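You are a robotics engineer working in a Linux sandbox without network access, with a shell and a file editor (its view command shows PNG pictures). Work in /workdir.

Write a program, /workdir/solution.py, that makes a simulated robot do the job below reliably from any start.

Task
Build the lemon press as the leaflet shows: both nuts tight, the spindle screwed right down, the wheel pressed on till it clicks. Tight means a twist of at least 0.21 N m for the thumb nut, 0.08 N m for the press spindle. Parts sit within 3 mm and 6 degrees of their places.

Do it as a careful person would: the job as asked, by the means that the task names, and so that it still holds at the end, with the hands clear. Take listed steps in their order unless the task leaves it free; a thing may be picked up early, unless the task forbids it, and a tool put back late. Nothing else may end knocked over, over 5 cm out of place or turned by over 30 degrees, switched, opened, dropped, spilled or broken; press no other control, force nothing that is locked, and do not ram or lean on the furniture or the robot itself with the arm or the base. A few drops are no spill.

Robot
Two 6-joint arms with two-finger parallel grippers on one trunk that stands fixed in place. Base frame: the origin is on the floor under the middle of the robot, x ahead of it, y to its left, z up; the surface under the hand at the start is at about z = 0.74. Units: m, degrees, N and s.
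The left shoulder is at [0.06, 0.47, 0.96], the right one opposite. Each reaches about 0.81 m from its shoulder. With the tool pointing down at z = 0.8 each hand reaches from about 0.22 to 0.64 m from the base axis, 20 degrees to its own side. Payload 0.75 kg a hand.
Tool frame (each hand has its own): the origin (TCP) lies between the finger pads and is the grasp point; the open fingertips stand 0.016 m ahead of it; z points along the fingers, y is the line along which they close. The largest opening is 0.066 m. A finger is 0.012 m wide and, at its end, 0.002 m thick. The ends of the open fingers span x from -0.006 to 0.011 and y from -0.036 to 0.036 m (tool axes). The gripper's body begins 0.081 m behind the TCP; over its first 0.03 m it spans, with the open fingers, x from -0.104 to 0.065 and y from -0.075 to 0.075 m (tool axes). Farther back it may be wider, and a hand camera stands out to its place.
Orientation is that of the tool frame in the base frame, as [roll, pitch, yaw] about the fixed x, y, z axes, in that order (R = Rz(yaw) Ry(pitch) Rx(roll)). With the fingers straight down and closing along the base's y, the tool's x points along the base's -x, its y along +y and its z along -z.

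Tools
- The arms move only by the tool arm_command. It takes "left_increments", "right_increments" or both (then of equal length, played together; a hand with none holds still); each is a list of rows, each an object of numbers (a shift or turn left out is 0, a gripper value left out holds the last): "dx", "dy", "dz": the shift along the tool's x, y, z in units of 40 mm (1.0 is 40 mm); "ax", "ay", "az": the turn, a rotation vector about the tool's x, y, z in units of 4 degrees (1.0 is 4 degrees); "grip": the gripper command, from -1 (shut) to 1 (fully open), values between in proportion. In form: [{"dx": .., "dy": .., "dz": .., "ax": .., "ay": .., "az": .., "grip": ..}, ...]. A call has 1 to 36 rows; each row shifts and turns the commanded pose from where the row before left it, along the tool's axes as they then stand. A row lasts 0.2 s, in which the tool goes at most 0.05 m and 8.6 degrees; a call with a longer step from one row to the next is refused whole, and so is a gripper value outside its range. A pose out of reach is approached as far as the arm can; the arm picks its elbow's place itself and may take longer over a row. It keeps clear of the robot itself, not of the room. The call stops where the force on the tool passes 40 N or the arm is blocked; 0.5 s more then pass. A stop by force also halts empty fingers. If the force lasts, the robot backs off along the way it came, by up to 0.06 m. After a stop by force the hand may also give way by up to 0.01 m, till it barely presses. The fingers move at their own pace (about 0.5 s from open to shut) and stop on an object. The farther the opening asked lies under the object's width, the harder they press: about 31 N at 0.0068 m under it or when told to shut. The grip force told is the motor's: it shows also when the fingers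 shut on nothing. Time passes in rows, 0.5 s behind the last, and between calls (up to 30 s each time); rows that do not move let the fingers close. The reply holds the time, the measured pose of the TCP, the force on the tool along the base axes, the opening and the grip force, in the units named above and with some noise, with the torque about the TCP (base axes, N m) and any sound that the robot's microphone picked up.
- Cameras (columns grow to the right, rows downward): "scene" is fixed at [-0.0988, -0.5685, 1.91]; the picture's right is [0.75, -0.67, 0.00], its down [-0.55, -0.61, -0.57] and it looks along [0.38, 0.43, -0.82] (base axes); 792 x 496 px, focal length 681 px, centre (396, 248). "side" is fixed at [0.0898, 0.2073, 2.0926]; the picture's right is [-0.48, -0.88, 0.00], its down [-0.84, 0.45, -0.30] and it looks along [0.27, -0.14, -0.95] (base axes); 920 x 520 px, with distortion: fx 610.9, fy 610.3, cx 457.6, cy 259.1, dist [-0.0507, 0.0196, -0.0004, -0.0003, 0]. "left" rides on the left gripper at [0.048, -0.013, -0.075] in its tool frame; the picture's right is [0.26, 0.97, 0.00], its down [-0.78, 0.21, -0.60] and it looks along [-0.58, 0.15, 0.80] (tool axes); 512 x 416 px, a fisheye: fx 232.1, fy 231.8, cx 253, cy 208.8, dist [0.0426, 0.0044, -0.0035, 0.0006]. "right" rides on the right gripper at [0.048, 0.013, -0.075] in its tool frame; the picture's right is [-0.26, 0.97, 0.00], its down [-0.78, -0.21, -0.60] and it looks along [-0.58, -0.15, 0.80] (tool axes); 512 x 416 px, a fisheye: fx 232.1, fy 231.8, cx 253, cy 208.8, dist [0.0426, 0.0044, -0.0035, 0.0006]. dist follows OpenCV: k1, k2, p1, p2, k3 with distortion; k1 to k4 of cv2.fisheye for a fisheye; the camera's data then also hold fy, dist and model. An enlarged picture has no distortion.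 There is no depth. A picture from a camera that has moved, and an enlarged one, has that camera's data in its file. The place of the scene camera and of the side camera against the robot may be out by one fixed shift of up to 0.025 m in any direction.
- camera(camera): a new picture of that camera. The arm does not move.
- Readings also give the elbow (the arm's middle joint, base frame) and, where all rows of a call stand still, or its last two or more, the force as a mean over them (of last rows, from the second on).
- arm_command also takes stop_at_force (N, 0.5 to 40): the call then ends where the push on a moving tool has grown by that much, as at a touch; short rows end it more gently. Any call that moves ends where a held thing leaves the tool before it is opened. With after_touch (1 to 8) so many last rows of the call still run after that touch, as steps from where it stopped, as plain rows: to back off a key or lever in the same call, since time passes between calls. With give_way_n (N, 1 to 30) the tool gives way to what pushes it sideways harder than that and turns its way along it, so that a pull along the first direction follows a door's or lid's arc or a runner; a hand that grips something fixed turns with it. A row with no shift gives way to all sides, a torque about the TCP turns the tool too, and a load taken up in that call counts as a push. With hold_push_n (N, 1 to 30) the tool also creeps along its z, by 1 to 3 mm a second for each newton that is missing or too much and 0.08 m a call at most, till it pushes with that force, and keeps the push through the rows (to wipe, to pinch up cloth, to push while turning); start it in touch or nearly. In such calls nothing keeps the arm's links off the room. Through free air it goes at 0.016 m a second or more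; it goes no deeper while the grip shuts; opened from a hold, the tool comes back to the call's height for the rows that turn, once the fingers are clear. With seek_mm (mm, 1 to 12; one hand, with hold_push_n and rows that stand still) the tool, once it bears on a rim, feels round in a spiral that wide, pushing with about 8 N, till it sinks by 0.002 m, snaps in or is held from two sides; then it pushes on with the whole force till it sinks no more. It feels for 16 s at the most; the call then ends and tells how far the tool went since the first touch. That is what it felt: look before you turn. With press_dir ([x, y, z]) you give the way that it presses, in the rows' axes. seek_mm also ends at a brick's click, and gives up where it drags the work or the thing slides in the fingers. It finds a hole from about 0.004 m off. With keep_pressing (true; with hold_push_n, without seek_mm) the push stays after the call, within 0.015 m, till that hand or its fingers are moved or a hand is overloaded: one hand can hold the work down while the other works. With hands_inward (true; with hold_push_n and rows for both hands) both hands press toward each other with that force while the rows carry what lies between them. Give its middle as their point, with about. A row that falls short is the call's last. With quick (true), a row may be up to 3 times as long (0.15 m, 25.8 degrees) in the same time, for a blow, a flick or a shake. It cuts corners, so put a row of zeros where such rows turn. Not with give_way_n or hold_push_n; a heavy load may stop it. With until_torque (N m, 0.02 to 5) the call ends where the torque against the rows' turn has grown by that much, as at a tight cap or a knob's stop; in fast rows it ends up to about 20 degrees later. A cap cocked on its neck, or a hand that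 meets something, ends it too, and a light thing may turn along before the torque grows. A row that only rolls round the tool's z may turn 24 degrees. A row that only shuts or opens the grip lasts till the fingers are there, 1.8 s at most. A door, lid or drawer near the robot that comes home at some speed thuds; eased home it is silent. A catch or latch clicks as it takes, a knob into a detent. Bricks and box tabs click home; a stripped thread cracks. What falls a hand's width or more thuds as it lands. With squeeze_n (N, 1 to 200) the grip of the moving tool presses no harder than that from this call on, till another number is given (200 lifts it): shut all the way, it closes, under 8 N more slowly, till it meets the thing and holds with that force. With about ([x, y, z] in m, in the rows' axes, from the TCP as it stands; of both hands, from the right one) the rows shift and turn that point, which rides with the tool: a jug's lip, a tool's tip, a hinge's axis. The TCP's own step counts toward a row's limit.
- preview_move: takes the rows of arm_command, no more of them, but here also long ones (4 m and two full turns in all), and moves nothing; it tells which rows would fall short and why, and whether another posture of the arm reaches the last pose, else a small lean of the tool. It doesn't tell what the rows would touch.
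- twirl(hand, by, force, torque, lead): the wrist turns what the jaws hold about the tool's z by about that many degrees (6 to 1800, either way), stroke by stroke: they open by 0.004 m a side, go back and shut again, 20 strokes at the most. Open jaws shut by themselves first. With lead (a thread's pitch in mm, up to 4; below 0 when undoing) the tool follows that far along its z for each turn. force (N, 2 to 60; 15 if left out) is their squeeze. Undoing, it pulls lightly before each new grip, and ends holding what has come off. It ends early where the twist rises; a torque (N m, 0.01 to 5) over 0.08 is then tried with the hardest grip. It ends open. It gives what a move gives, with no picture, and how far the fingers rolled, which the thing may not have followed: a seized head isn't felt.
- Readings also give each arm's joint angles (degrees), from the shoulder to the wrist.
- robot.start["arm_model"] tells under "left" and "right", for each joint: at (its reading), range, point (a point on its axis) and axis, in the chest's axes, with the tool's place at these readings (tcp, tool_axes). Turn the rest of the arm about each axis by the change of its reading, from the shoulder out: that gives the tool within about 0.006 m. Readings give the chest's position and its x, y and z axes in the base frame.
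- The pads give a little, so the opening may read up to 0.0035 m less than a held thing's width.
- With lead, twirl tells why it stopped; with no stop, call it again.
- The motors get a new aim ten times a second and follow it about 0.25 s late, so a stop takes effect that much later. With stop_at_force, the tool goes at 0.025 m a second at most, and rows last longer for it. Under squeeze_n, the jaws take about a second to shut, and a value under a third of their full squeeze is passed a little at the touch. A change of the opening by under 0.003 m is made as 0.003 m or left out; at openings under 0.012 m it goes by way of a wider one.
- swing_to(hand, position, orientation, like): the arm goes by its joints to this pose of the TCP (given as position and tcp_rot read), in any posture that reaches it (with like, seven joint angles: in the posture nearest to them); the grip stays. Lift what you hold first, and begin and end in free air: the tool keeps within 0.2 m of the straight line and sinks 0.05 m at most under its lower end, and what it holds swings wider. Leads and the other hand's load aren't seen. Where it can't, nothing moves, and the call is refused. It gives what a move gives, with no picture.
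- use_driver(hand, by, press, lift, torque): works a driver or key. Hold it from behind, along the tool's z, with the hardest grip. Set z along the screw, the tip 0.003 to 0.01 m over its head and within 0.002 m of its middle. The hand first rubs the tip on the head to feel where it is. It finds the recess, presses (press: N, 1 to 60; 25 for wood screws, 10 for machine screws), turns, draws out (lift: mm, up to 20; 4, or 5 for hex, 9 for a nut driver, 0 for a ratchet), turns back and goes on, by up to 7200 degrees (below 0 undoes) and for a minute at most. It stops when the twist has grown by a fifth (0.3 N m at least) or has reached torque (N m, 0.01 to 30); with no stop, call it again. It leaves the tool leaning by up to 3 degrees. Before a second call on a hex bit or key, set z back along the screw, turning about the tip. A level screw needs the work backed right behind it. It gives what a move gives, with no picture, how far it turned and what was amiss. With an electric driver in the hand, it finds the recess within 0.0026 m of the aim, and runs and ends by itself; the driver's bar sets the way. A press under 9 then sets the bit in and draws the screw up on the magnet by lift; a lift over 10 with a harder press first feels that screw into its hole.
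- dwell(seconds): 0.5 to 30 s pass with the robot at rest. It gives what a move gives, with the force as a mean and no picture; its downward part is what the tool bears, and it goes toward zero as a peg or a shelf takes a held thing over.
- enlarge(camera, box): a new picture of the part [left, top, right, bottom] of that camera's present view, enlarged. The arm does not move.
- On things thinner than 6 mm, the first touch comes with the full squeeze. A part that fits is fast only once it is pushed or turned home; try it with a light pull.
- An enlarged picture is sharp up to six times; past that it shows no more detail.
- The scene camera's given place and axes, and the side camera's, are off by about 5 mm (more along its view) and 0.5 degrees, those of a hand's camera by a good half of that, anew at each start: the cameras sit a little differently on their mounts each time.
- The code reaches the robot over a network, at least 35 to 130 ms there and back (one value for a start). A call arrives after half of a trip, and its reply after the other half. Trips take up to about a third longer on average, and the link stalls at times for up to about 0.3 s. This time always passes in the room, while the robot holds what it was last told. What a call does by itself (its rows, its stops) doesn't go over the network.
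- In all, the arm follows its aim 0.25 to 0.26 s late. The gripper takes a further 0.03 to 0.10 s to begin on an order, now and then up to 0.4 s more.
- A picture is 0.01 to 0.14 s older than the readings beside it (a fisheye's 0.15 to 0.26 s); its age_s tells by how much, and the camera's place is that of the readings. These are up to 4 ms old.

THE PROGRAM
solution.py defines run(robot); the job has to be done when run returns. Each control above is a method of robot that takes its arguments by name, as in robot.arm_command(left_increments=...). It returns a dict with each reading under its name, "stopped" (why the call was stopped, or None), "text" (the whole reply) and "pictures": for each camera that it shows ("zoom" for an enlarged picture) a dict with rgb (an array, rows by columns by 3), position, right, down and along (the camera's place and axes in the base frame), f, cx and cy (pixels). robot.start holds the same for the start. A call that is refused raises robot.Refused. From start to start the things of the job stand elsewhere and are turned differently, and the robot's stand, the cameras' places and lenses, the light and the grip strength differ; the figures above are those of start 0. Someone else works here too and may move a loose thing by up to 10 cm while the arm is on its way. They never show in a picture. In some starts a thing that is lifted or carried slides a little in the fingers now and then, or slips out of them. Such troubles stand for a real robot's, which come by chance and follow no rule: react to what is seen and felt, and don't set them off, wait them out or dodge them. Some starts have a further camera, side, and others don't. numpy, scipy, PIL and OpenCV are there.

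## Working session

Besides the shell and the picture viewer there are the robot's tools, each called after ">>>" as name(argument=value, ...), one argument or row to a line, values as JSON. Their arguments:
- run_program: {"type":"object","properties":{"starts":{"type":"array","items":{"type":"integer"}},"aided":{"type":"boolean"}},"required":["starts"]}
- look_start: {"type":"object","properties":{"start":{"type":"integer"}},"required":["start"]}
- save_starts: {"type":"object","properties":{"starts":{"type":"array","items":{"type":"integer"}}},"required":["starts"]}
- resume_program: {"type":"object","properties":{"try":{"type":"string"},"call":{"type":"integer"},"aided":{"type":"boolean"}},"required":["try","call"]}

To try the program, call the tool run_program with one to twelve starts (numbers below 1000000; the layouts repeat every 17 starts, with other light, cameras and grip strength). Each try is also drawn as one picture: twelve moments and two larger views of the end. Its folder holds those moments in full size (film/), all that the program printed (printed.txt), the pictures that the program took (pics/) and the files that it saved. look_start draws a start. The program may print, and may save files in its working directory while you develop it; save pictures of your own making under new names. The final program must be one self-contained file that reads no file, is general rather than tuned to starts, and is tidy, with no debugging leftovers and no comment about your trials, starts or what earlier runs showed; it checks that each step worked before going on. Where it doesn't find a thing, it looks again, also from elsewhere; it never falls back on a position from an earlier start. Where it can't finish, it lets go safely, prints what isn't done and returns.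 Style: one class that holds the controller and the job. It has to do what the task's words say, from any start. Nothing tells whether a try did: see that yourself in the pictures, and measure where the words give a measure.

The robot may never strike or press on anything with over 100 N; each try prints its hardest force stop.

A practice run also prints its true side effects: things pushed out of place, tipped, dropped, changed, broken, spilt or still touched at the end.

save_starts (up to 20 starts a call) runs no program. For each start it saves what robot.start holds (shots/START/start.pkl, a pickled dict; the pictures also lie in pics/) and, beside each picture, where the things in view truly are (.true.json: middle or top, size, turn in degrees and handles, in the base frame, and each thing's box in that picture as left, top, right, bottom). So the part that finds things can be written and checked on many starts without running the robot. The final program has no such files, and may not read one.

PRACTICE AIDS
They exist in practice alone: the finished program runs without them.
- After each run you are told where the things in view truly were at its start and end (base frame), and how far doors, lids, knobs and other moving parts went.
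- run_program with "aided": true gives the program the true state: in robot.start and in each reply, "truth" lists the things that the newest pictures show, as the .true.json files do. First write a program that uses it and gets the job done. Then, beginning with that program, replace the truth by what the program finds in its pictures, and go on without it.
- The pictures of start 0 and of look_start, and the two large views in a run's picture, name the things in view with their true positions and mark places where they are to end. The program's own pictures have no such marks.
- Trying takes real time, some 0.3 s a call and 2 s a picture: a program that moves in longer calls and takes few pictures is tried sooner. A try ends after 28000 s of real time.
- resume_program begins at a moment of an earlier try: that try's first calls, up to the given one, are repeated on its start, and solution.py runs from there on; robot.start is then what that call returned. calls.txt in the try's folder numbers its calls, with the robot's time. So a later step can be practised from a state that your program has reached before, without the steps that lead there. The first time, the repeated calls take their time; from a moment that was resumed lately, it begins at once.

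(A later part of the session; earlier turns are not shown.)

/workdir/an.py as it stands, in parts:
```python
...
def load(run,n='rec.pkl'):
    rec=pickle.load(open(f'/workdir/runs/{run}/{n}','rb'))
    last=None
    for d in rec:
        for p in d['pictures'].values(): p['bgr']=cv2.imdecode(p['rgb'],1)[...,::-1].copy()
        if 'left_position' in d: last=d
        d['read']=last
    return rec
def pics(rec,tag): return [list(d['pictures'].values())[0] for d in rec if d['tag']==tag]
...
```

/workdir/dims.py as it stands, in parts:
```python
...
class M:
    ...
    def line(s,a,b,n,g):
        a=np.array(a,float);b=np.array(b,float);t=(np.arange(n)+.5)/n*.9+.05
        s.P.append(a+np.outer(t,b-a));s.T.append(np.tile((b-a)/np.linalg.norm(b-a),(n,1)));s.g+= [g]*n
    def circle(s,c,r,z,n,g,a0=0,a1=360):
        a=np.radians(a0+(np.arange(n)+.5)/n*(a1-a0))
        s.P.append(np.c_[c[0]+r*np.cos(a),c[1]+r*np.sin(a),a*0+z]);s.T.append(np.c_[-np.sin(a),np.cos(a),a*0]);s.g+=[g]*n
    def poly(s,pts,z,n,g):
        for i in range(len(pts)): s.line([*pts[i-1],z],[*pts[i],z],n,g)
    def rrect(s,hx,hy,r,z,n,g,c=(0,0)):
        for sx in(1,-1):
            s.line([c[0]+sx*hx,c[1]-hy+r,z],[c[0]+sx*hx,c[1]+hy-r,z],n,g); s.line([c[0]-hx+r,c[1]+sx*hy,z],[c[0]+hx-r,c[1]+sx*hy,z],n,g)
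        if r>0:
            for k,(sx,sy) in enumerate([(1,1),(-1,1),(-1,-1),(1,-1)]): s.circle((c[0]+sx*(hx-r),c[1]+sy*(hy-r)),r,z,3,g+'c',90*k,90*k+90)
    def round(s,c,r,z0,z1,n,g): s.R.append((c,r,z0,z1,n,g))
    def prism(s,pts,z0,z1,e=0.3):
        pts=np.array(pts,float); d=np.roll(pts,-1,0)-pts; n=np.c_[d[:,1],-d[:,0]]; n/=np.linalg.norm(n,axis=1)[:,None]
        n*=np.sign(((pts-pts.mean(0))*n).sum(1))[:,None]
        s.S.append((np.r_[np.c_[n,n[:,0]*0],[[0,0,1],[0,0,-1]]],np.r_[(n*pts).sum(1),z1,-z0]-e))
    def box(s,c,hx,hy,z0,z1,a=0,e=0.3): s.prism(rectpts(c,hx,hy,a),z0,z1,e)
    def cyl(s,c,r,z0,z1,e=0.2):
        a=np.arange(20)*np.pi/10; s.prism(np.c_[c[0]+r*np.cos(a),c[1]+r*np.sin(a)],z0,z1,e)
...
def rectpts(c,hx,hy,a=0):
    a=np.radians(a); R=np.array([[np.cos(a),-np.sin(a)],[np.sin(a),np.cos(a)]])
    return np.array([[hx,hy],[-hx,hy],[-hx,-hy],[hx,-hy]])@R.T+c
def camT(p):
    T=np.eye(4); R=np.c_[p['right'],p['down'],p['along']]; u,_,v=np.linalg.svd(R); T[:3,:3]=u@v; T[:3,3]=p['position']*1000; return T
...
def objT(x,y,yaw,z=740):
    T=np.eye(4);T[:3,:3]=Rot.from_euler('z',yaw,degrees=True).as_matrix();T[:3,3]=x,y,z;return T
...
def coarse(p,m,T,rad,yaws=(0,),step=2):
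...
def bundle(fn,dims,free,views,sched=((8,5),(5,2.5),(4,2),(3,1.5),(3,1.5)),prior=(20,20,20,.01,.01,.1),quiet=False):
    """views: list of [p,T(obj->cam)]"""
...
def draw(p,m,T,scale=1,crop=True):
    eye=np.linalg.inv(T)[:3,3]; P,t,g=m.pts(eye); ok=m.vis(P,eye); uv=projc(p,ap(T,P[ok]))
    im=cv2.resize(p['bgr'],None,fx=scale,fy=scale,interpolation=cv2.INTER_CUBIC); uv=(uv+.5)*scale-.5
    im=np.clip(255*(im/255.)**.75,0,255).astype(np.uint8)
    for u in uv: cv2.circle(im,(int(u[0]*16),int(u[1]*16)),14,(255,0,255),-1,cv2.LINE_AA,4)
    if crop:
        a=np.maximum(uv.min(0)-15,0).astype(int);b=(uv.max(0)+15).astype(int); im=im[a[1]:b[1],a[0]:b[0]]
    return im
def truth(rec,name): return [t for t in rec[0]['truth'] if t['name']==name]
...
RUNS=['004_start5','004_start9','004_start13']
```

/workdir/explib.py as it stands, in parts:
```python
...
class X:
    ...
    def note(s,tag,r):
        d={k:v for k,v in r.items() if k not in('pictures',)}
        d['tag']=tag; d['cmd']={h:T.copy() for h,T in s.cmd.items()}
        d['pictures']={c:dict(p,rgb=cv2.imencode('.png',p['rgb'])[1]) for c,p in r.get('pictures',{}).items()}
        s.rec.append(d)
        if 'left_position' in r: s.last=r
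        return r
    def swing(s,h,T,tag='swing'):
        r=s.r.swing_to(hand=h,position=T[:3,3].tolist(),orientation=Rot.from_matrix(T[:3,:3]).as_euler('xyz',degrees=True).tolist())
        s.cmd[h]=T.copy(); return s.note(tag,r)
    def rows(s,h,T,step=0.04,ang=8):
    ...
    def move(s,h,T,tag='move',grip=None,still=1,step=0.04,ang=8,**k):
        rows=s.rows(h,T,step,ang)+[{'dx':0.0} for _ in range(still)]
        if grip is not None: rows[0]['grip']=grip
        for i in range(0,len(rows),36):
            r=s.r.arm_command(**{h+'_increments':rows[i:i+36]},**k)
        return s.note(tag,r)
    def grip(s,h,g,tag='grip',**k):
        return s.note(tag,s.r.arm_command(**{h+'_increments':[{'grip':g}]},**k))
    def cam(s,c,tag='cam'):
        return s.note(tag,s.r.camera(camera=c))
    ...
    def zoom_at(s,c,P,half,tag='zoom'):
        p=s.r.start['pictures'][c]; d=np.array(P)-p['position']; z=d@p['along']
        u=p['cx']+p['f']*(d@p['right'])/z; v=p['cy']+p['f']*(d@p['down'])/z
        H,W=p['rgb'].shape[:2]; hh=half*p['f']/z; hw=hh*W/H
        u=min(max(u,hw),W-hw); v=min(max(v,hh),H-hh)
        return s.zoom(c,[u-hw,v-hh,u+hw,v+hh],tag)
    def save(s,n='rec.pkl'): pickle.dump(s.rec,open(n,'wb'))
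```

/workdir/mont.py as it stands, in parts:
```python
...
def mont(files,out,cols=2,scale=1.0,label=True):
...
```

View /workdir/v/a.png

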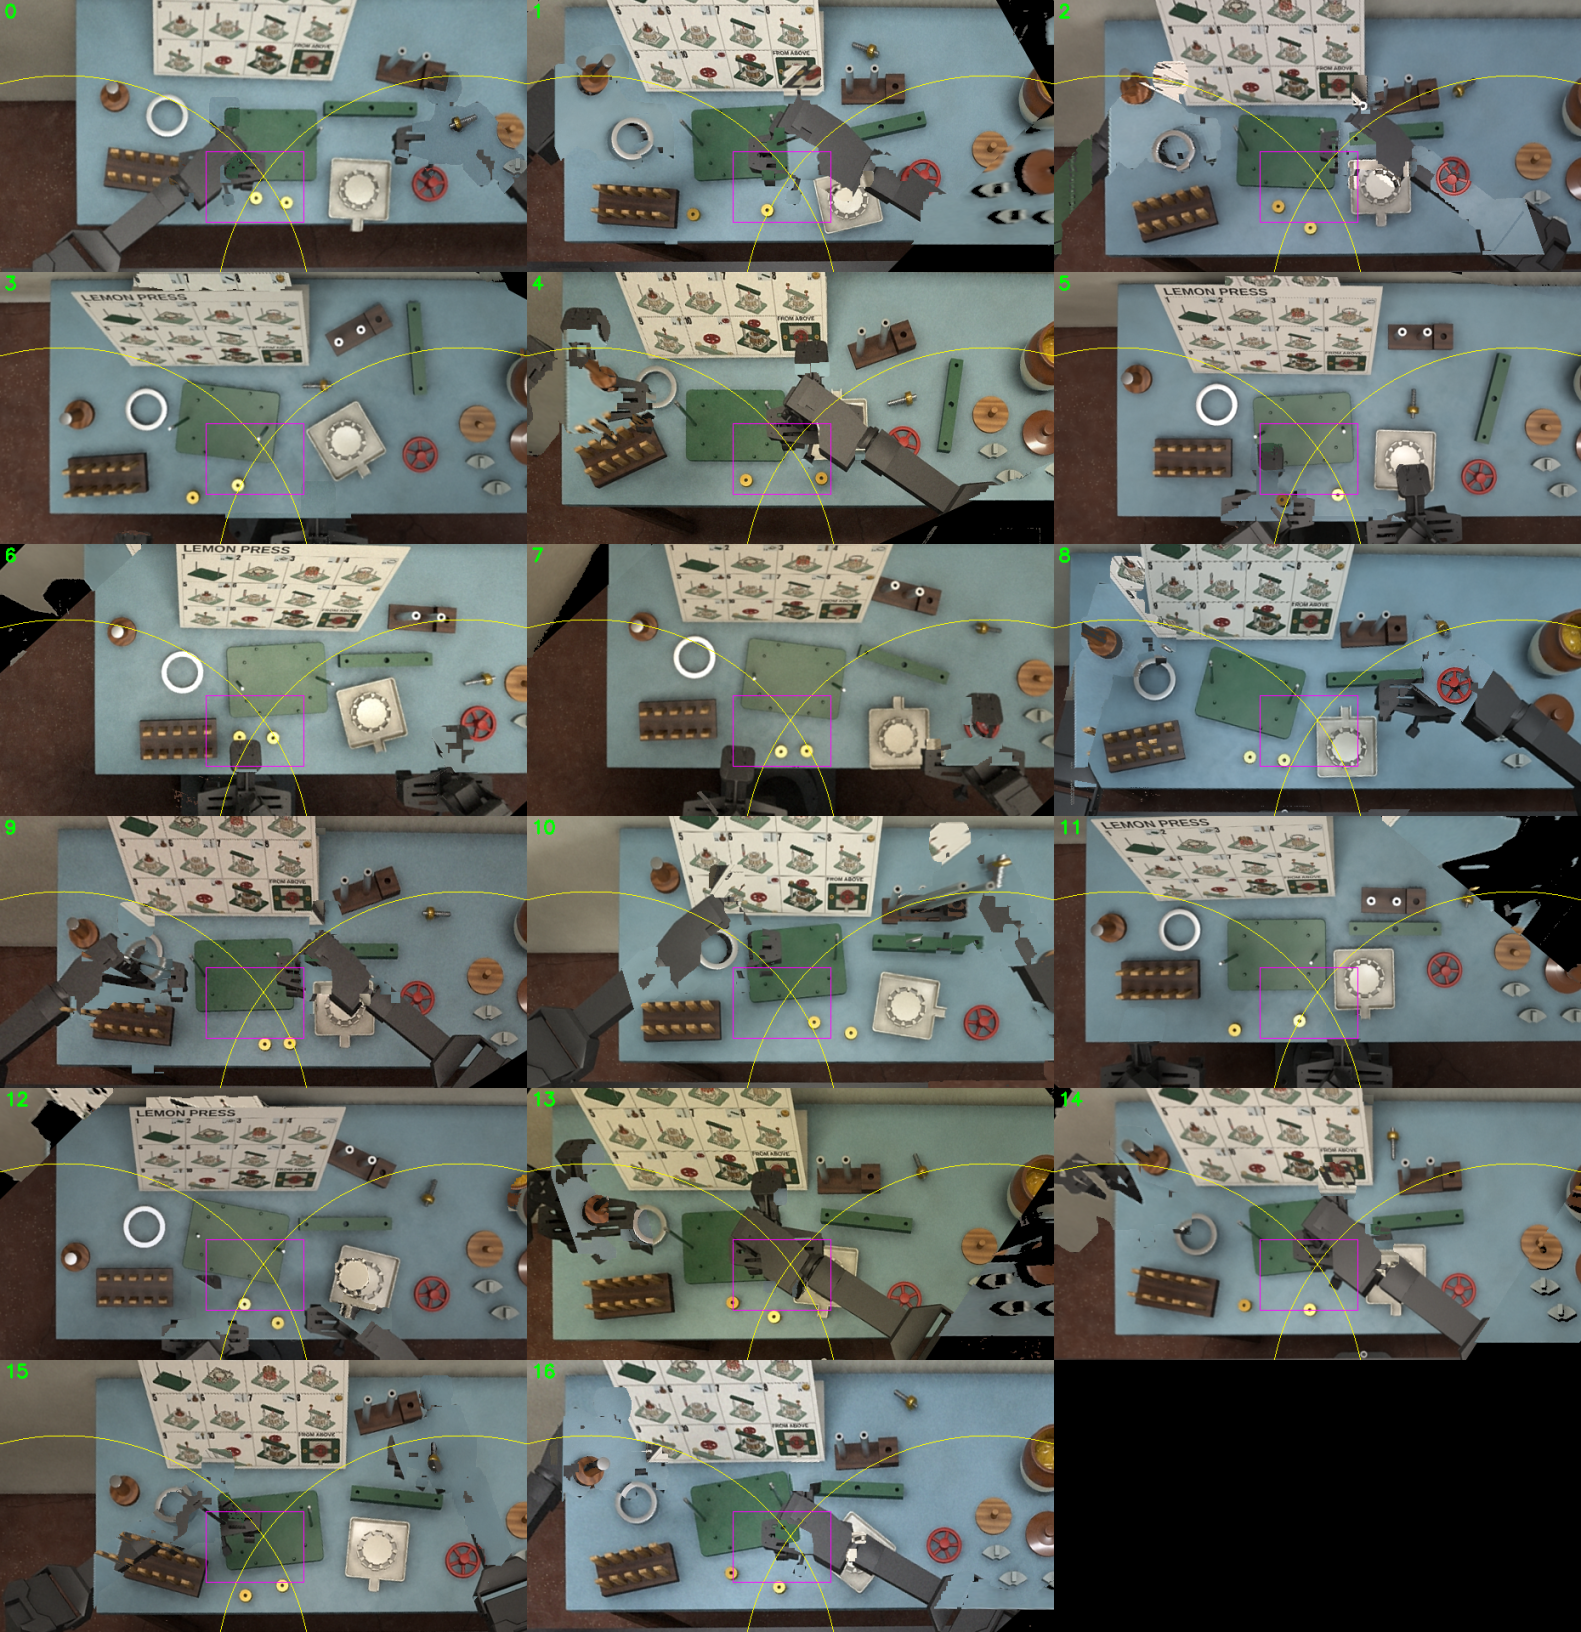

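```bash
cd /workdir
cat >> dims.py <<'EOF'
def rot2(a): a=np.radians(a); return np.array([[np.cos(a),-np.sin(a)],[np.sin(a),np.cos(a)]])
def pan(d):
    m=M(); o=d['o']; i=d['i']; H=d['H']; h=d['h']
    m.rrect(o,o,d['rc'],H,16,'rim'); m.rrect(70,70,8,d['b'],12,'bot'); m.rrect(i,i,d['rc']-2,H,16,'rimi')
    for a in range(4): m.box(rot2(90*a)@[68.7,0],1.3,66,0,H-.3,90*a,0.2)
    m.box((0,0),68,68,0,d['fl']); m.cyl((0,0),33,0,d['bz']); m.circle((0,0),d['br'],d['bz'],30,'boss')
    for sx in(1,-1):
        for xx in(d['s0'],d['s1']): m.line([sx*xx,-72,d['sh']],[sx*xx,-95,d['sh']],5,'sp')
    for k in range(10):
        R=rot2(90+36*k)
        for r0,r1,w in((d['o0'],d['o1'],d['ow']),(33,d['i1'],d['iw'])):
            q=np.array([[r0,-w],[r1,-w],[r1,w],[r0,w]])@R.T; m.prism(q,0,h,.2)
            m.line([*q[1],h],[*q[2],h],4,'w1')
            if r0>40: m.line([*q[0],h],[*q[3],h],4,'w0'); m.line([*q[0],h],[*q[1],h],1,'we'); m.line([*q[2],h],[*q[3],h],1,'we')
        R2=rot2(126+36*k); q=np.array([R@[d['w0'],d['ww']],R@[d['w1'],d['ww']],R2@[d['w1'],-d['ww']],R2@[d['w0'],-d['ww']]]); m.prism(q,0,h,.2); m.poly(q,h,2,'wedge')
    return m
PAN=dict(o=69.5,i=67.5,H=20,h=15,rc=8,b=0.5,fl=3,bz=15,br=33,s0=9.3,s1=11.7,sh=14,o0=45,o1=47.5,ow=7.8,i1=35,iw=7.8,w0=37,w1=45.5,ww=9.5)
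def rack(d):
    m=M(); m.rrect(d['hx'],d['hy'],0,d['h'],14,'top'); m.rrect(d['hx'],d['hy'],0,0,14,'bot'); m.box((0,0),d['hx'],d['hy'],0,d['h'])
    for y in(-26,26):
        for k in range(-2,3):
            c=np.array([34*k,y]); m.poly(rectpts(c,d['tx'],d['ty']),69,2,'t'); m.poly(rectpts(c,d['sx'],d['sy']),d['sz'],2,'s'); m.poly(rectpts(c,d['px'],d['py']),d['h'],2,'p')
            for q in rectpts(c,d['sx'],d['sy']): m.line([*q,22],[*q,64],4,'v')
            m.box(c,d['sx'],d['sy'],0,d['sz']); m.box(c,d['tx'],d['ty'],0,69)
    return m
RACK=dict(hx=85,hy=43,h=18,tx=7,ty=2.7,sx=9,sy=4.5,sz=66,px=10,py=5.5)
def stand(d):
    m=M(); w=d['w']
    for z,x0,x1 in((d['h'],d['x0'],d['x1']),(d['H'],d['x1'],d['x2']),(0,d['x0'],d['x2'])):
        m.poly([(x0,-w),(x1,-w),(x1,w),(x0,w)],z,10,'e')
        if z>0: m.prism([(x0,-w),(x1,-w),(x1,w),(x0,w)],0,z)
    m.circle((d['hx'],0),d['hr'],d['H'],16,'hole')
    for x in(-27.5,27.5):
        m.circle((x,0),d['r'],d['tz'],16,'t'); m.circle((x,0),d['ri'],d['tz'],12,'ti'); m.round((x,0),d['r'],10,95,12,'s'); m.cyl((x,0),d['r'],0,d['tz'])
    return m
STAND=dict(w=28,h=6,H=26,x0=-53,x1=52,x2=97,hx=75,hr=7.5,r=9,ri=4.6,tz=98)
def hoop(d):
    m=M(); m.circle((0,0),d['R'],d['H'],48,'o'); m.circle((0,0),d['r'],d['H'],48,'i'); m.circle((0,0),49.5,0,48,'b'); m.circle((0,0),d['r'],d['z'],48,'l'); m.circle((0,0),d['r2'],0,48,'bi')
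    for k in range(24):
        R=rot2(15*k);R2=rot2(15*k+15); m.prism([R@[d['r']+.3,0],R@[49,0],R2@[49,0],R2@[d['r']+.3,0]],d['z']+.3,14.7,0); m.prism([R@[d['r2']+.5,0],R@[49,0],R2@[49,0],R2@[d['r2']+.5,0]],.3,14.7,0)
    return m
HOOP=dict(R=49,r=37,H=15,z=10,r2=46)
def ram(d):
    m=M(); m.circle((0,0),d['R'],d['h'],40,'t'); m.circle((0,0),34,d['b'],40,'b'); m.cyl((0,0),33.6,0,d['h']); m.round((0,0),d['r'],16,62,12,'s'); m.circle((0,0),d['rt'],d['H'],24,'top'); m.circle((0,0),d['r'],d['z'],24,'cap');m.cyl((0,0),d['r']-.3,0,67.5)
    return m
RAM=dict(R=33.5,h=12,b=0.5,r=13,rt=12.5,H=68,z=65)
EOF
cat > t1.py <<'EOF'
from dims import *
import sys
def go(tag,name,fn,D,free=None,off=(0,0),sym=(-1,0,1)):
    views=[]
    for run in RUNS:
        r=load(run); ts=truth(r,name); c=np.mean([t['centre'] for t in ts],0)*1e3
        for cam in('side','scene'):
            p=pics(r,cam+'_'+tag)[0]; T=np.linalg.inv(camT(p))@objT(c[0],c[1],ts[0]['yaw'])@objT(*off,0,0)
            views.append([p,coarse(p,fn(D),T,170,sym,3)])
    bundle(fn,D,[],views,quiet=True)
    print(tag); d=bundle(fn,D,free or list(D),views,sched=((14,8),(10,6),(8,5),(5,2.5),(4,2),(3,1.5),(3,1.5)))
    return [draw(p,fn(d),T,1) for p,T in (views[3],views[5])]
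o=go('pan','juice pan',pan,PAN,off=(0,13))+go('rack','stave',rack,RACK)+go('tubes','spacer tube',stand,STAND)+go('hoop','hoop',hoop,HOOP,sym=(0,))+go('ram','press ram',ram,RAM,sym=(0,))
mont(o,'v/a.png',3)
EOF
time python3 t1.py
```

```text
pan
o=70.21(0.10) i=70.20(0.10) H=18.26(0.89) h=14.78(0.89) rc=9.93(0.21) b=1.78(0.92) fl=3.00(2.00) bz=14.79(0.89) br=35.63(0.07) s0=9.39(0.08) s1=11.90(0.07) sh=14.66(0.89) o0=45.29(0.07) o1=47.68(0.07) ow=7.77(0.05) i1=34.95(0.06) iw=7.80(2.00) w0=35.30(0.07) w1=44.69(0.08) ww=9.60(0.03)
rms [0.21, 0.15, 0.17, 0.14, 0.14, 0.19] [411, 405, 396, 442, 377, 441]
rack
hx=89.85(0.06) hy=44.87(0.04) h=18.99(0.11) tx=7.64(0.04) ty=4.54(0.05) sx=9.01(0.03) sy=4.32(0.03) sz=66.68(0.08) px=10.27(0.07) py=5.91(0.05)
rms [0.17, 0.18, 0.22, 0.28, 0.19, 0.2] [376, 346, 344, 302, 306, 320]
tubes
w=29.83(0.04) h=5.19(0.15) H=23.40(0.17) x0=-47.33(0.10) x1=57.69(0.09) x2=102.45(0.13) hx=80.00(0.11) hr=7.51(0.05) r=9.02(0.02) ri=4.42(0.04) tz=97.85(0.32)
rms [0.26, 0.1, 0.12, 0.15, 0.11, 0.1] [219, 163, 216, 174, 193, 193]
hoop
R=48.80(0.07) r=37.28(0.06) H=14.40(0.20) z=11.17(0.21) r2=47.07(0.36)
rms [0.21, 0.2, 0.14, 0.6, 0.17, 0.12] [142, 94, 118, 96, 113, 103]
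ram
R=33.71(0.07) h=12.68(1.00) b=0.60(1.01) r=14.01(0.04) rt=13.85(0.05) H=67.39(1.00) z=64.55(1.00)
rms [0.3, 0.31, 0.24, 0.16, 0.22, 0.16] [115, 110, 118, 109, 114, 115]
real	0m22.127s
user	0m20.773s
sys	0m1.420s
```

View /workdir/v/a.png

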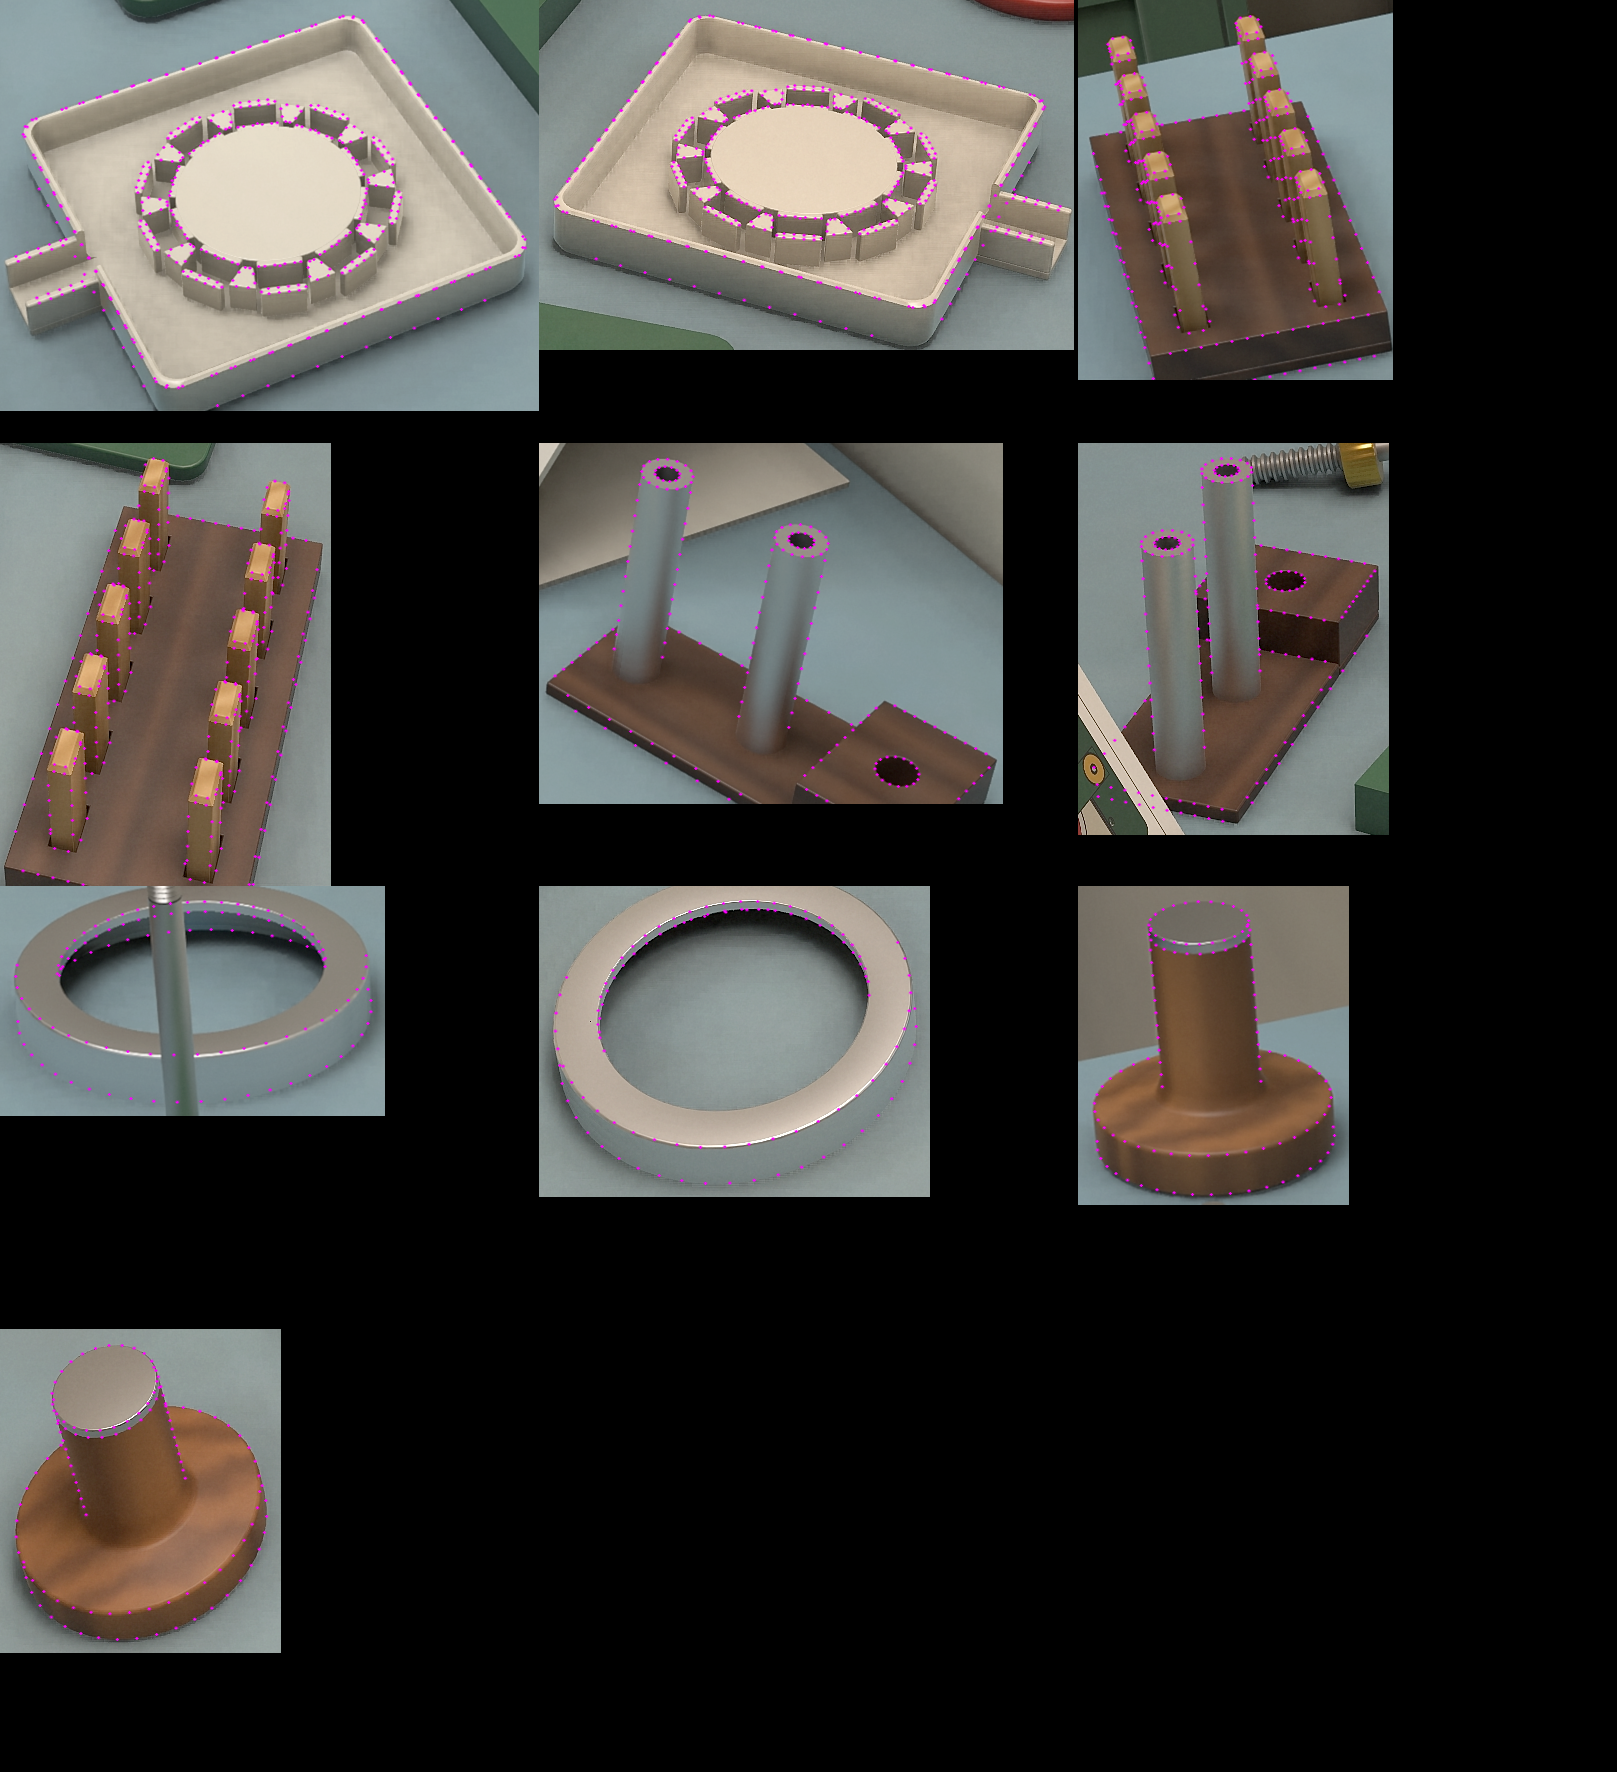

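```bash
cd /workdir
cat >> explib.py <<'EOF'
def Rz(a): c,s=np.cos(a),np.sin(a); return np.array([[c,-s,0,0],[s,c,0,0],[0,0,1,0],[0,0,0,1.]])
def Ry(a): c,s=np.cos(a),np.sin(a); return np.array([[c,0,s,0],[0,1,0,0],[-s,0,c,0],[0,0,0,1.]])
def Rx(a): c,s=np.cos(a),np.sin(a); return np.array([[1,0,0,0],[0,c,-s,0],[0,s,c,0],[0,0,0,1.]])
def Tr(x,y,z): T=np.eye(4);T[:3,3]=x,y,z;return T
SG={'left':-1,'right':1}
def fk(q,h):
    s=SG[h]; return Tr(.06,-s*.47,.96)@Rz(s*q[0])@Ry(q[1])@Tr(.05955,0,.3)@Ry(q[2]-np.pi/2)@Tr(.3,0,0)@Rx(s*q[3])@Ry(q[4])@Rx(s*q[5])@Tr(.2003,0,0)@Ry(np.pi/2)
def ik(T,h):
    s=SG[h]; w=T[:3,3]-.2003*T[:3,2]-[.06,-s*.47,.96]; az=np.arctan2(w[1],w[0]); r=np.hypot(w[0],w[1]); D=np.hypot(r,w[2]); L=np.hypot(.05955,.3); e0=np.arctan2(.05955,.3)
    c=(D*D-L*L-.09)/(2*L*.3)
    if abs(c)>1: return None
    b=np.arccos(c); q2=np.pi/2-e0-np.arctan2(w[2],r)-np.arctan2(.3*np.sin(b),L+.3*np.cos(b)); q3=b+e0
    R=((Rz(az)@Ry(q2+q3-np.pi/2)).T@T@Ry(-np.pi/2))[:3,:3]
    return np.array([s*az,q2,q3,s*np.arctan2(R[1,0],-R[2,0]),np.arccos(R[0,0]),s*np.arctan2(R[0,1],R[0,2])])
def okq(q): return q is not None and np.degrees(q[2])>24 and 15<np.degrees(q[4])<120 and abs(np.degrees(q[5]))<168 and abs(np.degrees(q[3]))<80 and np.degrees(q[1])<66
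def lean(p,h,tilt,twist,side=0):
    az=np.arctan2(p[1]+SG[h]*.47,p[0]-.06); T=Rz(az)@Rx(np.radians(side))@Ry(np.radians(180-tilt))@Rz(np.radians(twist)); T[:3,3]=p; return T
def jmove(x,h,T,tag='move',still=1,grip=None):
    q0=ik(x.cmd[h],h); q1=ik(T,h); n=int(np.ceil(max(np.abs(q1-q0).max()/np.radians(7),np.linalg.norm(T[:3,3]-x.cmd[h][:3,3])/.035)))+0; rows=[]
    for i in range(1,n+1): rows+=x.rows(h,fk(q0+(q1-q0)*i/n,h),.048,8.4)
    rows+=[{'dx':0.0} for _ in range(still)]
    if grip is not None: rows[0]['grip']=grip
    for i in range(0,len(rows),36): r=x.r.arm_command(**{h+'_increments':rows[i:i+36]})
    return x.note(tag,r)
EOF
cat > exp3.py <<'EOF'
def run(robot):
    x=X(robot); t0=time.time()
    th={}
    for t in robot.start['truth']: th.setdefault(t['name'],[]).append(t)
    B=np.array(th['press base'][0]['centre']); rng=np.random.default_rng(2)
    park=lambda h: lean([.27,-SG[h]*.47,1.02],h,0,0)
    try:
        for h in SG: x.swing(h,park(h))
        x.cam('scene'); x.cam('side')
        for h in SG:
            # calibration pictures
            Ts=[]
            while len(Ts)<26:
                p=np.array([rng.uniform(.28,.52),-SG[h]*rng.uniform(-.03,.33)+(B[1] if h=='left' else 0),rng.uniform(.915,.96)])
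                if h=='left' and p[1]>B[1]+.2 or h=='right' and p[1]<B[1]-.2: p[2]-=.04
                T=lean(p,h,rng.choice([0,0,10,25,40]),rng.uniform(-110,110),rng.uniform(-10,10))
                if okq(ik(T,h)): Ts.append(T)
            for T in Ts:
                up=x.cmd[h].copy(); jmove(x,h,T,'pre',2); x.note('move',robot.dwell(seconds=.6)); x.cam(h,h+'_cal')
            # small steps
            for T in (lean([.38,-SG[h]*.04,.96],h,5,30),lean([.36,-SG[h]*.3,.96],h,0,-30)):
                jmove(x,h,T); q=ik(T,h)
                for k in range(14):
                    q1=q+np.radians(rng.choice([-1,1],6)*rng.uniform(.2,2.5,6)); x.move(h,fk(q1,h),'small',still=1)
                    if k%2: x.cam(h,h+'_cal')
            jmove(x,h,park(h))
        h='left'; cam=robot.start['pictures']['scene']['position']; h='left' if cam[1]<0 else 'right'
        p=np.array([.36,SG[h]*-.02,.99]); los=p-cam; los/=np.linalg.norm(los); z=np.array([0,0,-1.]); z-=los*(z@los); z/=np.linalg.norm(z)
        for tw in(0,90,180,270):
            T=np.eye(4); T[:3,:3]=np.c_[los,np.cross(z,los),z]; T[:3,3]=p; T=T@Rz(np.radians(tw)); q=ik(T,h)
            if not okq(q): print('skip',tw,np.degrees(q)); continue
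            jmove(x,h,T,still=3)
            for g in(1,-.6):
                x.grip(h,g); x.zoom_at('scene',p-z*.07,.12,'hand')
            x.zoom_at('scene',p-z*.03,.06,'hand')
    finally:
        x.save(); print(time.time()-t0)
EOF
cat explib.py exp3.py > solution.py; python3 -c "
from explib import *
q=np.radians([51.48,14.9,81.08,10,84.72,51.36])
for h in SG: print(np.degrees(ik(fk(q,h),h)), lean([.4,0,1],h,20,0)[:3,:3].round(2))
"
```

```text
[51.48 14.9  81.08 10.   84.72 51.36] [[-0.55  0.81  0.2 ]
 [ 0.76  0.59 -0.28]
 [-0.34  0.   -0.94]]
[51.48 14.9  81.08 10.   84.72 51.36] [[-0.55 -0.81  0.2 ]
 [-0.76  0.59  0.28]
 [-0.34  0.   -0.94]]
```

>>> run_program(
  starts=[5,9,13,3],
  aided=true,
)

```text
start 5: the program ran to its end; ended at 378 s after 268 calls; force stops 0; side effects: none; picture: runs/008_start5/film.png
truly, at the start (base frame, m): press base middle [0.446, 0.052, 0.808], turned -87.0 degrees; juice pan middle [0.362, -0.186, 0.75], turned -92.0 degrees; stave middle [0.355, 0.379, 0.777], turned -90.0 degrees; stave middle [0.355, 0.345, 0.777], turned -90.0 degrees; stave middle [0.354, 0.311, 0.777], turned -90.0 degrees; stave middle [0.354, 0.277, 0.777], turned -90.0 degrees; stave middle [0.354, 0.243, 0.777], turned -90.0 degrees; stave middle [0.407, 0.379, 0.777], turned -90.0 degrees; stave middle [0.407, 0.345, 0.777], turned -90.0 degrees; stave middle [0.406, 0.311, 0.777], turned -90.0 degrees; stave middle [0.406, 0.277, 0.777], turned -90.0 degrees; stave middle [0.406, 0.243, 0.777], turned -90.0 degrees; spacer tube middle [0.666, -0.169, 0.792], turned -90.0 degrees; spacer tube middle [0.666, -0.224, 0.792], turned -90.0 degrees; hoop middle [0.506, 0.256, 0.747], turned 83.0 degrees; press ram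 middle [0.567, 0.446, 0.774], turned 46.0 degrees
truly, at the end (base frame, m): press base middle [0.446, 0.052, 0.808], turned -87.0 degrees; juice pan middle [0.362, -0.186, 0.75], turned -92.0 degrees; stave middle [0.355, 0.379, 0.777], turned -90.0 degrees; stave middle [0.355, 0.345, 0.777], turned -90.0 degrees; stave middle [0.354, 0.311, 0.777], turned -90.0 degrees; stave middle [0.354, 0.277, 0.777], turned -90.0 degrees; stave middle [0.354, 0.243, 0.777], turned -90.0 degrees; stave middle [0.407, 0.379, 0.777], turned -90.0 degrees; stave middle [0.407, 0.345, 0.777], turned -90.0 degrees; stave middle [0.406, 0.311, 0.777], turned -90.0 degrees; stave middle [0.406, 0.277, 0.777], turned -90.0 degrees; stave middle [0.406, 0.243, 0.777], turned -90.0 degrees; spacer tube middle [0.666, -0.169, 0.792], turned -90.0 degrees; spacer tube middle [0.666, -0.224, 0.792], turned -90.0 degrees; hoop middle [0.506, 0.256, 0.747], turned 83.0 degrees; press ram middle [0.567, 0.446, 0.774], turned 46.0 degrees
skip 90 [ 39.34761015  34.62328811  66.85713826  52.72439264  81.87226637
 171.74619552]
217.88354325294495

start 9: the program ran to its end; ended at 387 s after 275 calls; force stops 0; side effects: none; picture: runs/008_start9/film.png
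truly, at the start (base frame, m): press base middle [0.45, 0.054, 0.808], turned -88.0 degrees; juice pan middle [0.365, -0.183, 0.75], turned -89.0 degrees; stave middle [0.317, 0.382, 0.777], turned -95.0 degrees; stave middle [0.314, 0.349, 0.777], turned -95.0 degrees; stave middle [0.31, 0.315, 0.777], turned -95.0 degrees; stave middle [0.307, 0.281, 0.777], turned -95.0 degrees; stave middle [0.304, 0.247, 0.777], turned -95.0 degrees; stave middle [0.368, 0.378, 0.777], turned -95.0 degrees; stave middle [0.365, 0.344, 0.777], turned -95.0 degrees; stave middle [0.362, 0.31, 0.777], turned -95.0 degrees; stave middle [0.359, 0.276, 0.777], turned -95.0 degrees; stave middle [0.356, 0.242, 0.777], turned -95.0 degrees; spacer tube middle [0.631, -0.181, 0.792], turned -70.0 degrees; spacer tube middle [0.65, -0.233, 0.792], turned -70.0 degrees; hoop middle [0.502, 0.294, 0.747], turned 75.0 degrees; press ram middle [0.544, 0.431, 0.774], turned -117.0 degrees
truly, at the end (base frame, m): press base middle [0.45, 0.054, 0.808], turned -88.0 degrees; juice pan middle [0.365, -0.183, 0.75], turned -89.0 degrees; stave middle [0.317, 0.382, 0.777], turned -95.0 degrees; stave middle [0.314, 0.349, 0.777], turned -95.0 degrees; stave middle [0.31, 0.315, 0.777], turned -95.0 degrees; stave middle [0.307, 0.281, 0.777], turned -95.0 degrees; stave middle [0.304, 0.247, 0.777], turned -95.0 degrees; stave middle [0.368, 0.378, 0.777], turned -95.0 degrees; stave middle [0.365, 0.344, 0.777], turned -95.0 degrees; stave middle [0.362, 0.31, 0.777], turned -95.0 degrees; stave middle [0.359, 0.276, 0.777], turned -95.0 degrees; stave middle [0.356, 0.242, 0.777], turned -95.0 degrees; spacer tube middle [0.631, -0.181, 0.792], turned -70.0 degrees; spacer tube middle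 [0.65, -0.233, 0.792], turned -70.0 degrees; hoop middle [0.502, 0.294, 0.747], turned 75.0 degrees; press ram middle [0.544, 0.431, 0.774], turned -117.0 degrees
222.91384530067444

start 13: the program ran to its end; ended at 387 s after 275 calls; force stops 0; side effects: none; picture: runs/008_start13/film.png
truly, at the start (base frame, m): press base middle [0.454, 0.119, 0.808], turned -88.0 degrees; juice pan middle [0.368, -0.1, 0.75], turned -96.0 degrees; stave middle [0.305, 0.417, 0.777], turned -85.0 degrees; stave middle [0.308, 0.383, 0.777], turned -85.0 degrees; stave middle [0.311, 0.349, 0.777], turned -85.0 degrees; stave middle [0.315, 0.315, 0.777], turned -85.0 degrees; stave middle [0.318, 0.281, 0.777], turned -85.0 degrees; stave middle [0.357, 0.421, 0.777], turned -85.0 degrees; stave middle [0.36, 0.388, 0.777], turned -85.0 degrees; stave middle [0.363, 0.354, 0.777], turned -85.0 degrees; stave middle [0.366, 0.32, 0.777], turned -85.0 degrees; stave middle [0.37, 0.286, 0.777], turned -85.0 degrees; spacer tube middle [0.609, -0.101, 0.792], turned -89.0 degrees; spacer tube middle [0.61, -0.156, 0.792], turned -89.0 degrees; hoop middle [0.501, 0.319, 0.747], turned -100.0 degrees; press ram middle [0.534, 0.443, 0.774], turned -85.0 degrees
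truly, at the end (base frame, m): press base middle [0.454, 0.119, 0.808], turned -88.0 degrees; juice pan middle [0.368, -0.1, 0.75], turned -96.0 degrees; stave middle [0.305, 0.417, 0.777], turned -85.0 degrees; stave middle [0.308, 0.383, 0.777], turned -85.0 degrees; stave middle [0.311, 0.349, 0.777], turned -85.0 degrees; stave middle [0.315, 0.315, 0.777], turned -85.0 degrees; stave middle [0.318, 0.281, 0.777], turned -85.0 degrees; stave middle [0.357, 0.421, 0.777], turned -85.0 degrees; stave middle [0.36, 0.388, 0.777], turned -85.0 degrees; stave middle [0.363, 0.354, 0.777], turned -85.0 degrees; stave middle [0.366, 0.32, 0.777], turned -85.0 degrees; stave middle [0.37, 0.286, 0.777], turned -85.0 degrees; spacer tube middle [0.609, -0.101, 0.792], turned -89.0 degrees; spacer tube middle [0.61, -0.156, 0.792], turned -89.0 degrees; hoop middle [0.501, 0.319, 0.747], turned -100.0 degrees; press ram middle [0.534, 0.443, 0.774], turned -85.0 degrees
223.79560327529907

start 3: the program ran to its end; ended at 371 s after 268 calls; force stops 0; side effects: none; picture: runs/008_start3/film.png
truly, at the start (base frame, m): press base middle [0.457, 0.071, 0.808], turned -97.0 degrees; juice pan middle [0.404, -0.213, 0.75], turned -60.0 degrees; stave middle [0.304, 0.418, 0.777], turned -86.0 degrees; stave middle [0.306, 0.384, 0.777], turned -86.0 degrees; stave middle [0.309, 0.35, 0.777], turned -86.0 degrees; stave middle [0.311, 0.316, 0.777], turned -86.0 degrees; stave middle [0.313, 0.282, 0.777], turned -86.0 degrees; stave middle [0.356, 0.421, 0.777], turned -86.0 degrees; stave middle [0.358, 0.387, 0.777], turned -86.0 degrees; stave middle [0.36, 0.353, 0.777], turned -86.0 degrees; stave middle [0.363, 0.319, 0.777],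 turned -86.0 degrees; stave middle [0.365, 0.286, 0.777], turned -86.0 degrees; spacer tube middle [0.647, -0.189, 0.792], turned -61.0 degrees; spacer tube middle [0.674, -0.237, 0.792], turned -61.0 degrees; hoop middle [0.489, 0.261, 0.747], turned -92.0 degrees; press ram middle [0.476, 0.422, 0.774], turned 33.0 degrees
truly, at the end (base frame, m): press base middle [0.461, 0.062, 0.808], turned -99.0 degrees; juice pan middle [0.404, -0.213, 0.75], turned -60.0 degrees; stave middle [0.304, 0.418, 0.777], turned -86.0 degrees; stave middle [0.306, 0.384, 0.777], turned -86.0 degrees; stave middle [0.309, 0.35, 0.777], turned -86.0 degrees; stave middle [0.311, 0.316, 0.777], turned -86.0 degrees; stave middle [0.313, 0.282, 0.777], turned -86.0 degrees; stave middle [0.356, 0.421, 0.777], turned -86.0 degrees; stave middle [0.358, 0.387, 0.777], turned -86.0 degrees; stave middle [0.36, 0.353, 0.777], turned -86.0 degrees; stave middle [0.363, 0.319, 0.777], turned -86.0 degrees; stave middle [0.365, 0.286, 0.777], turned -86.0 degrees; spacer tube middle [0.647, -0.189, 0.792], turned -61.0 degrees; spacer tube middle [0.674, -0.237, 0.792], turned -61.0 degrees; hoop middle [0.489, 0.261, 0.747], turned -92.0 degrees; press ram middle [0.476, 0.422, 0.774], turned 33.0 degrees
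skip 90 [ 39.06277834  36.72556542  63.82721063  53.44669725  85.27033856
 170.35274147]
215.7310812473297
```

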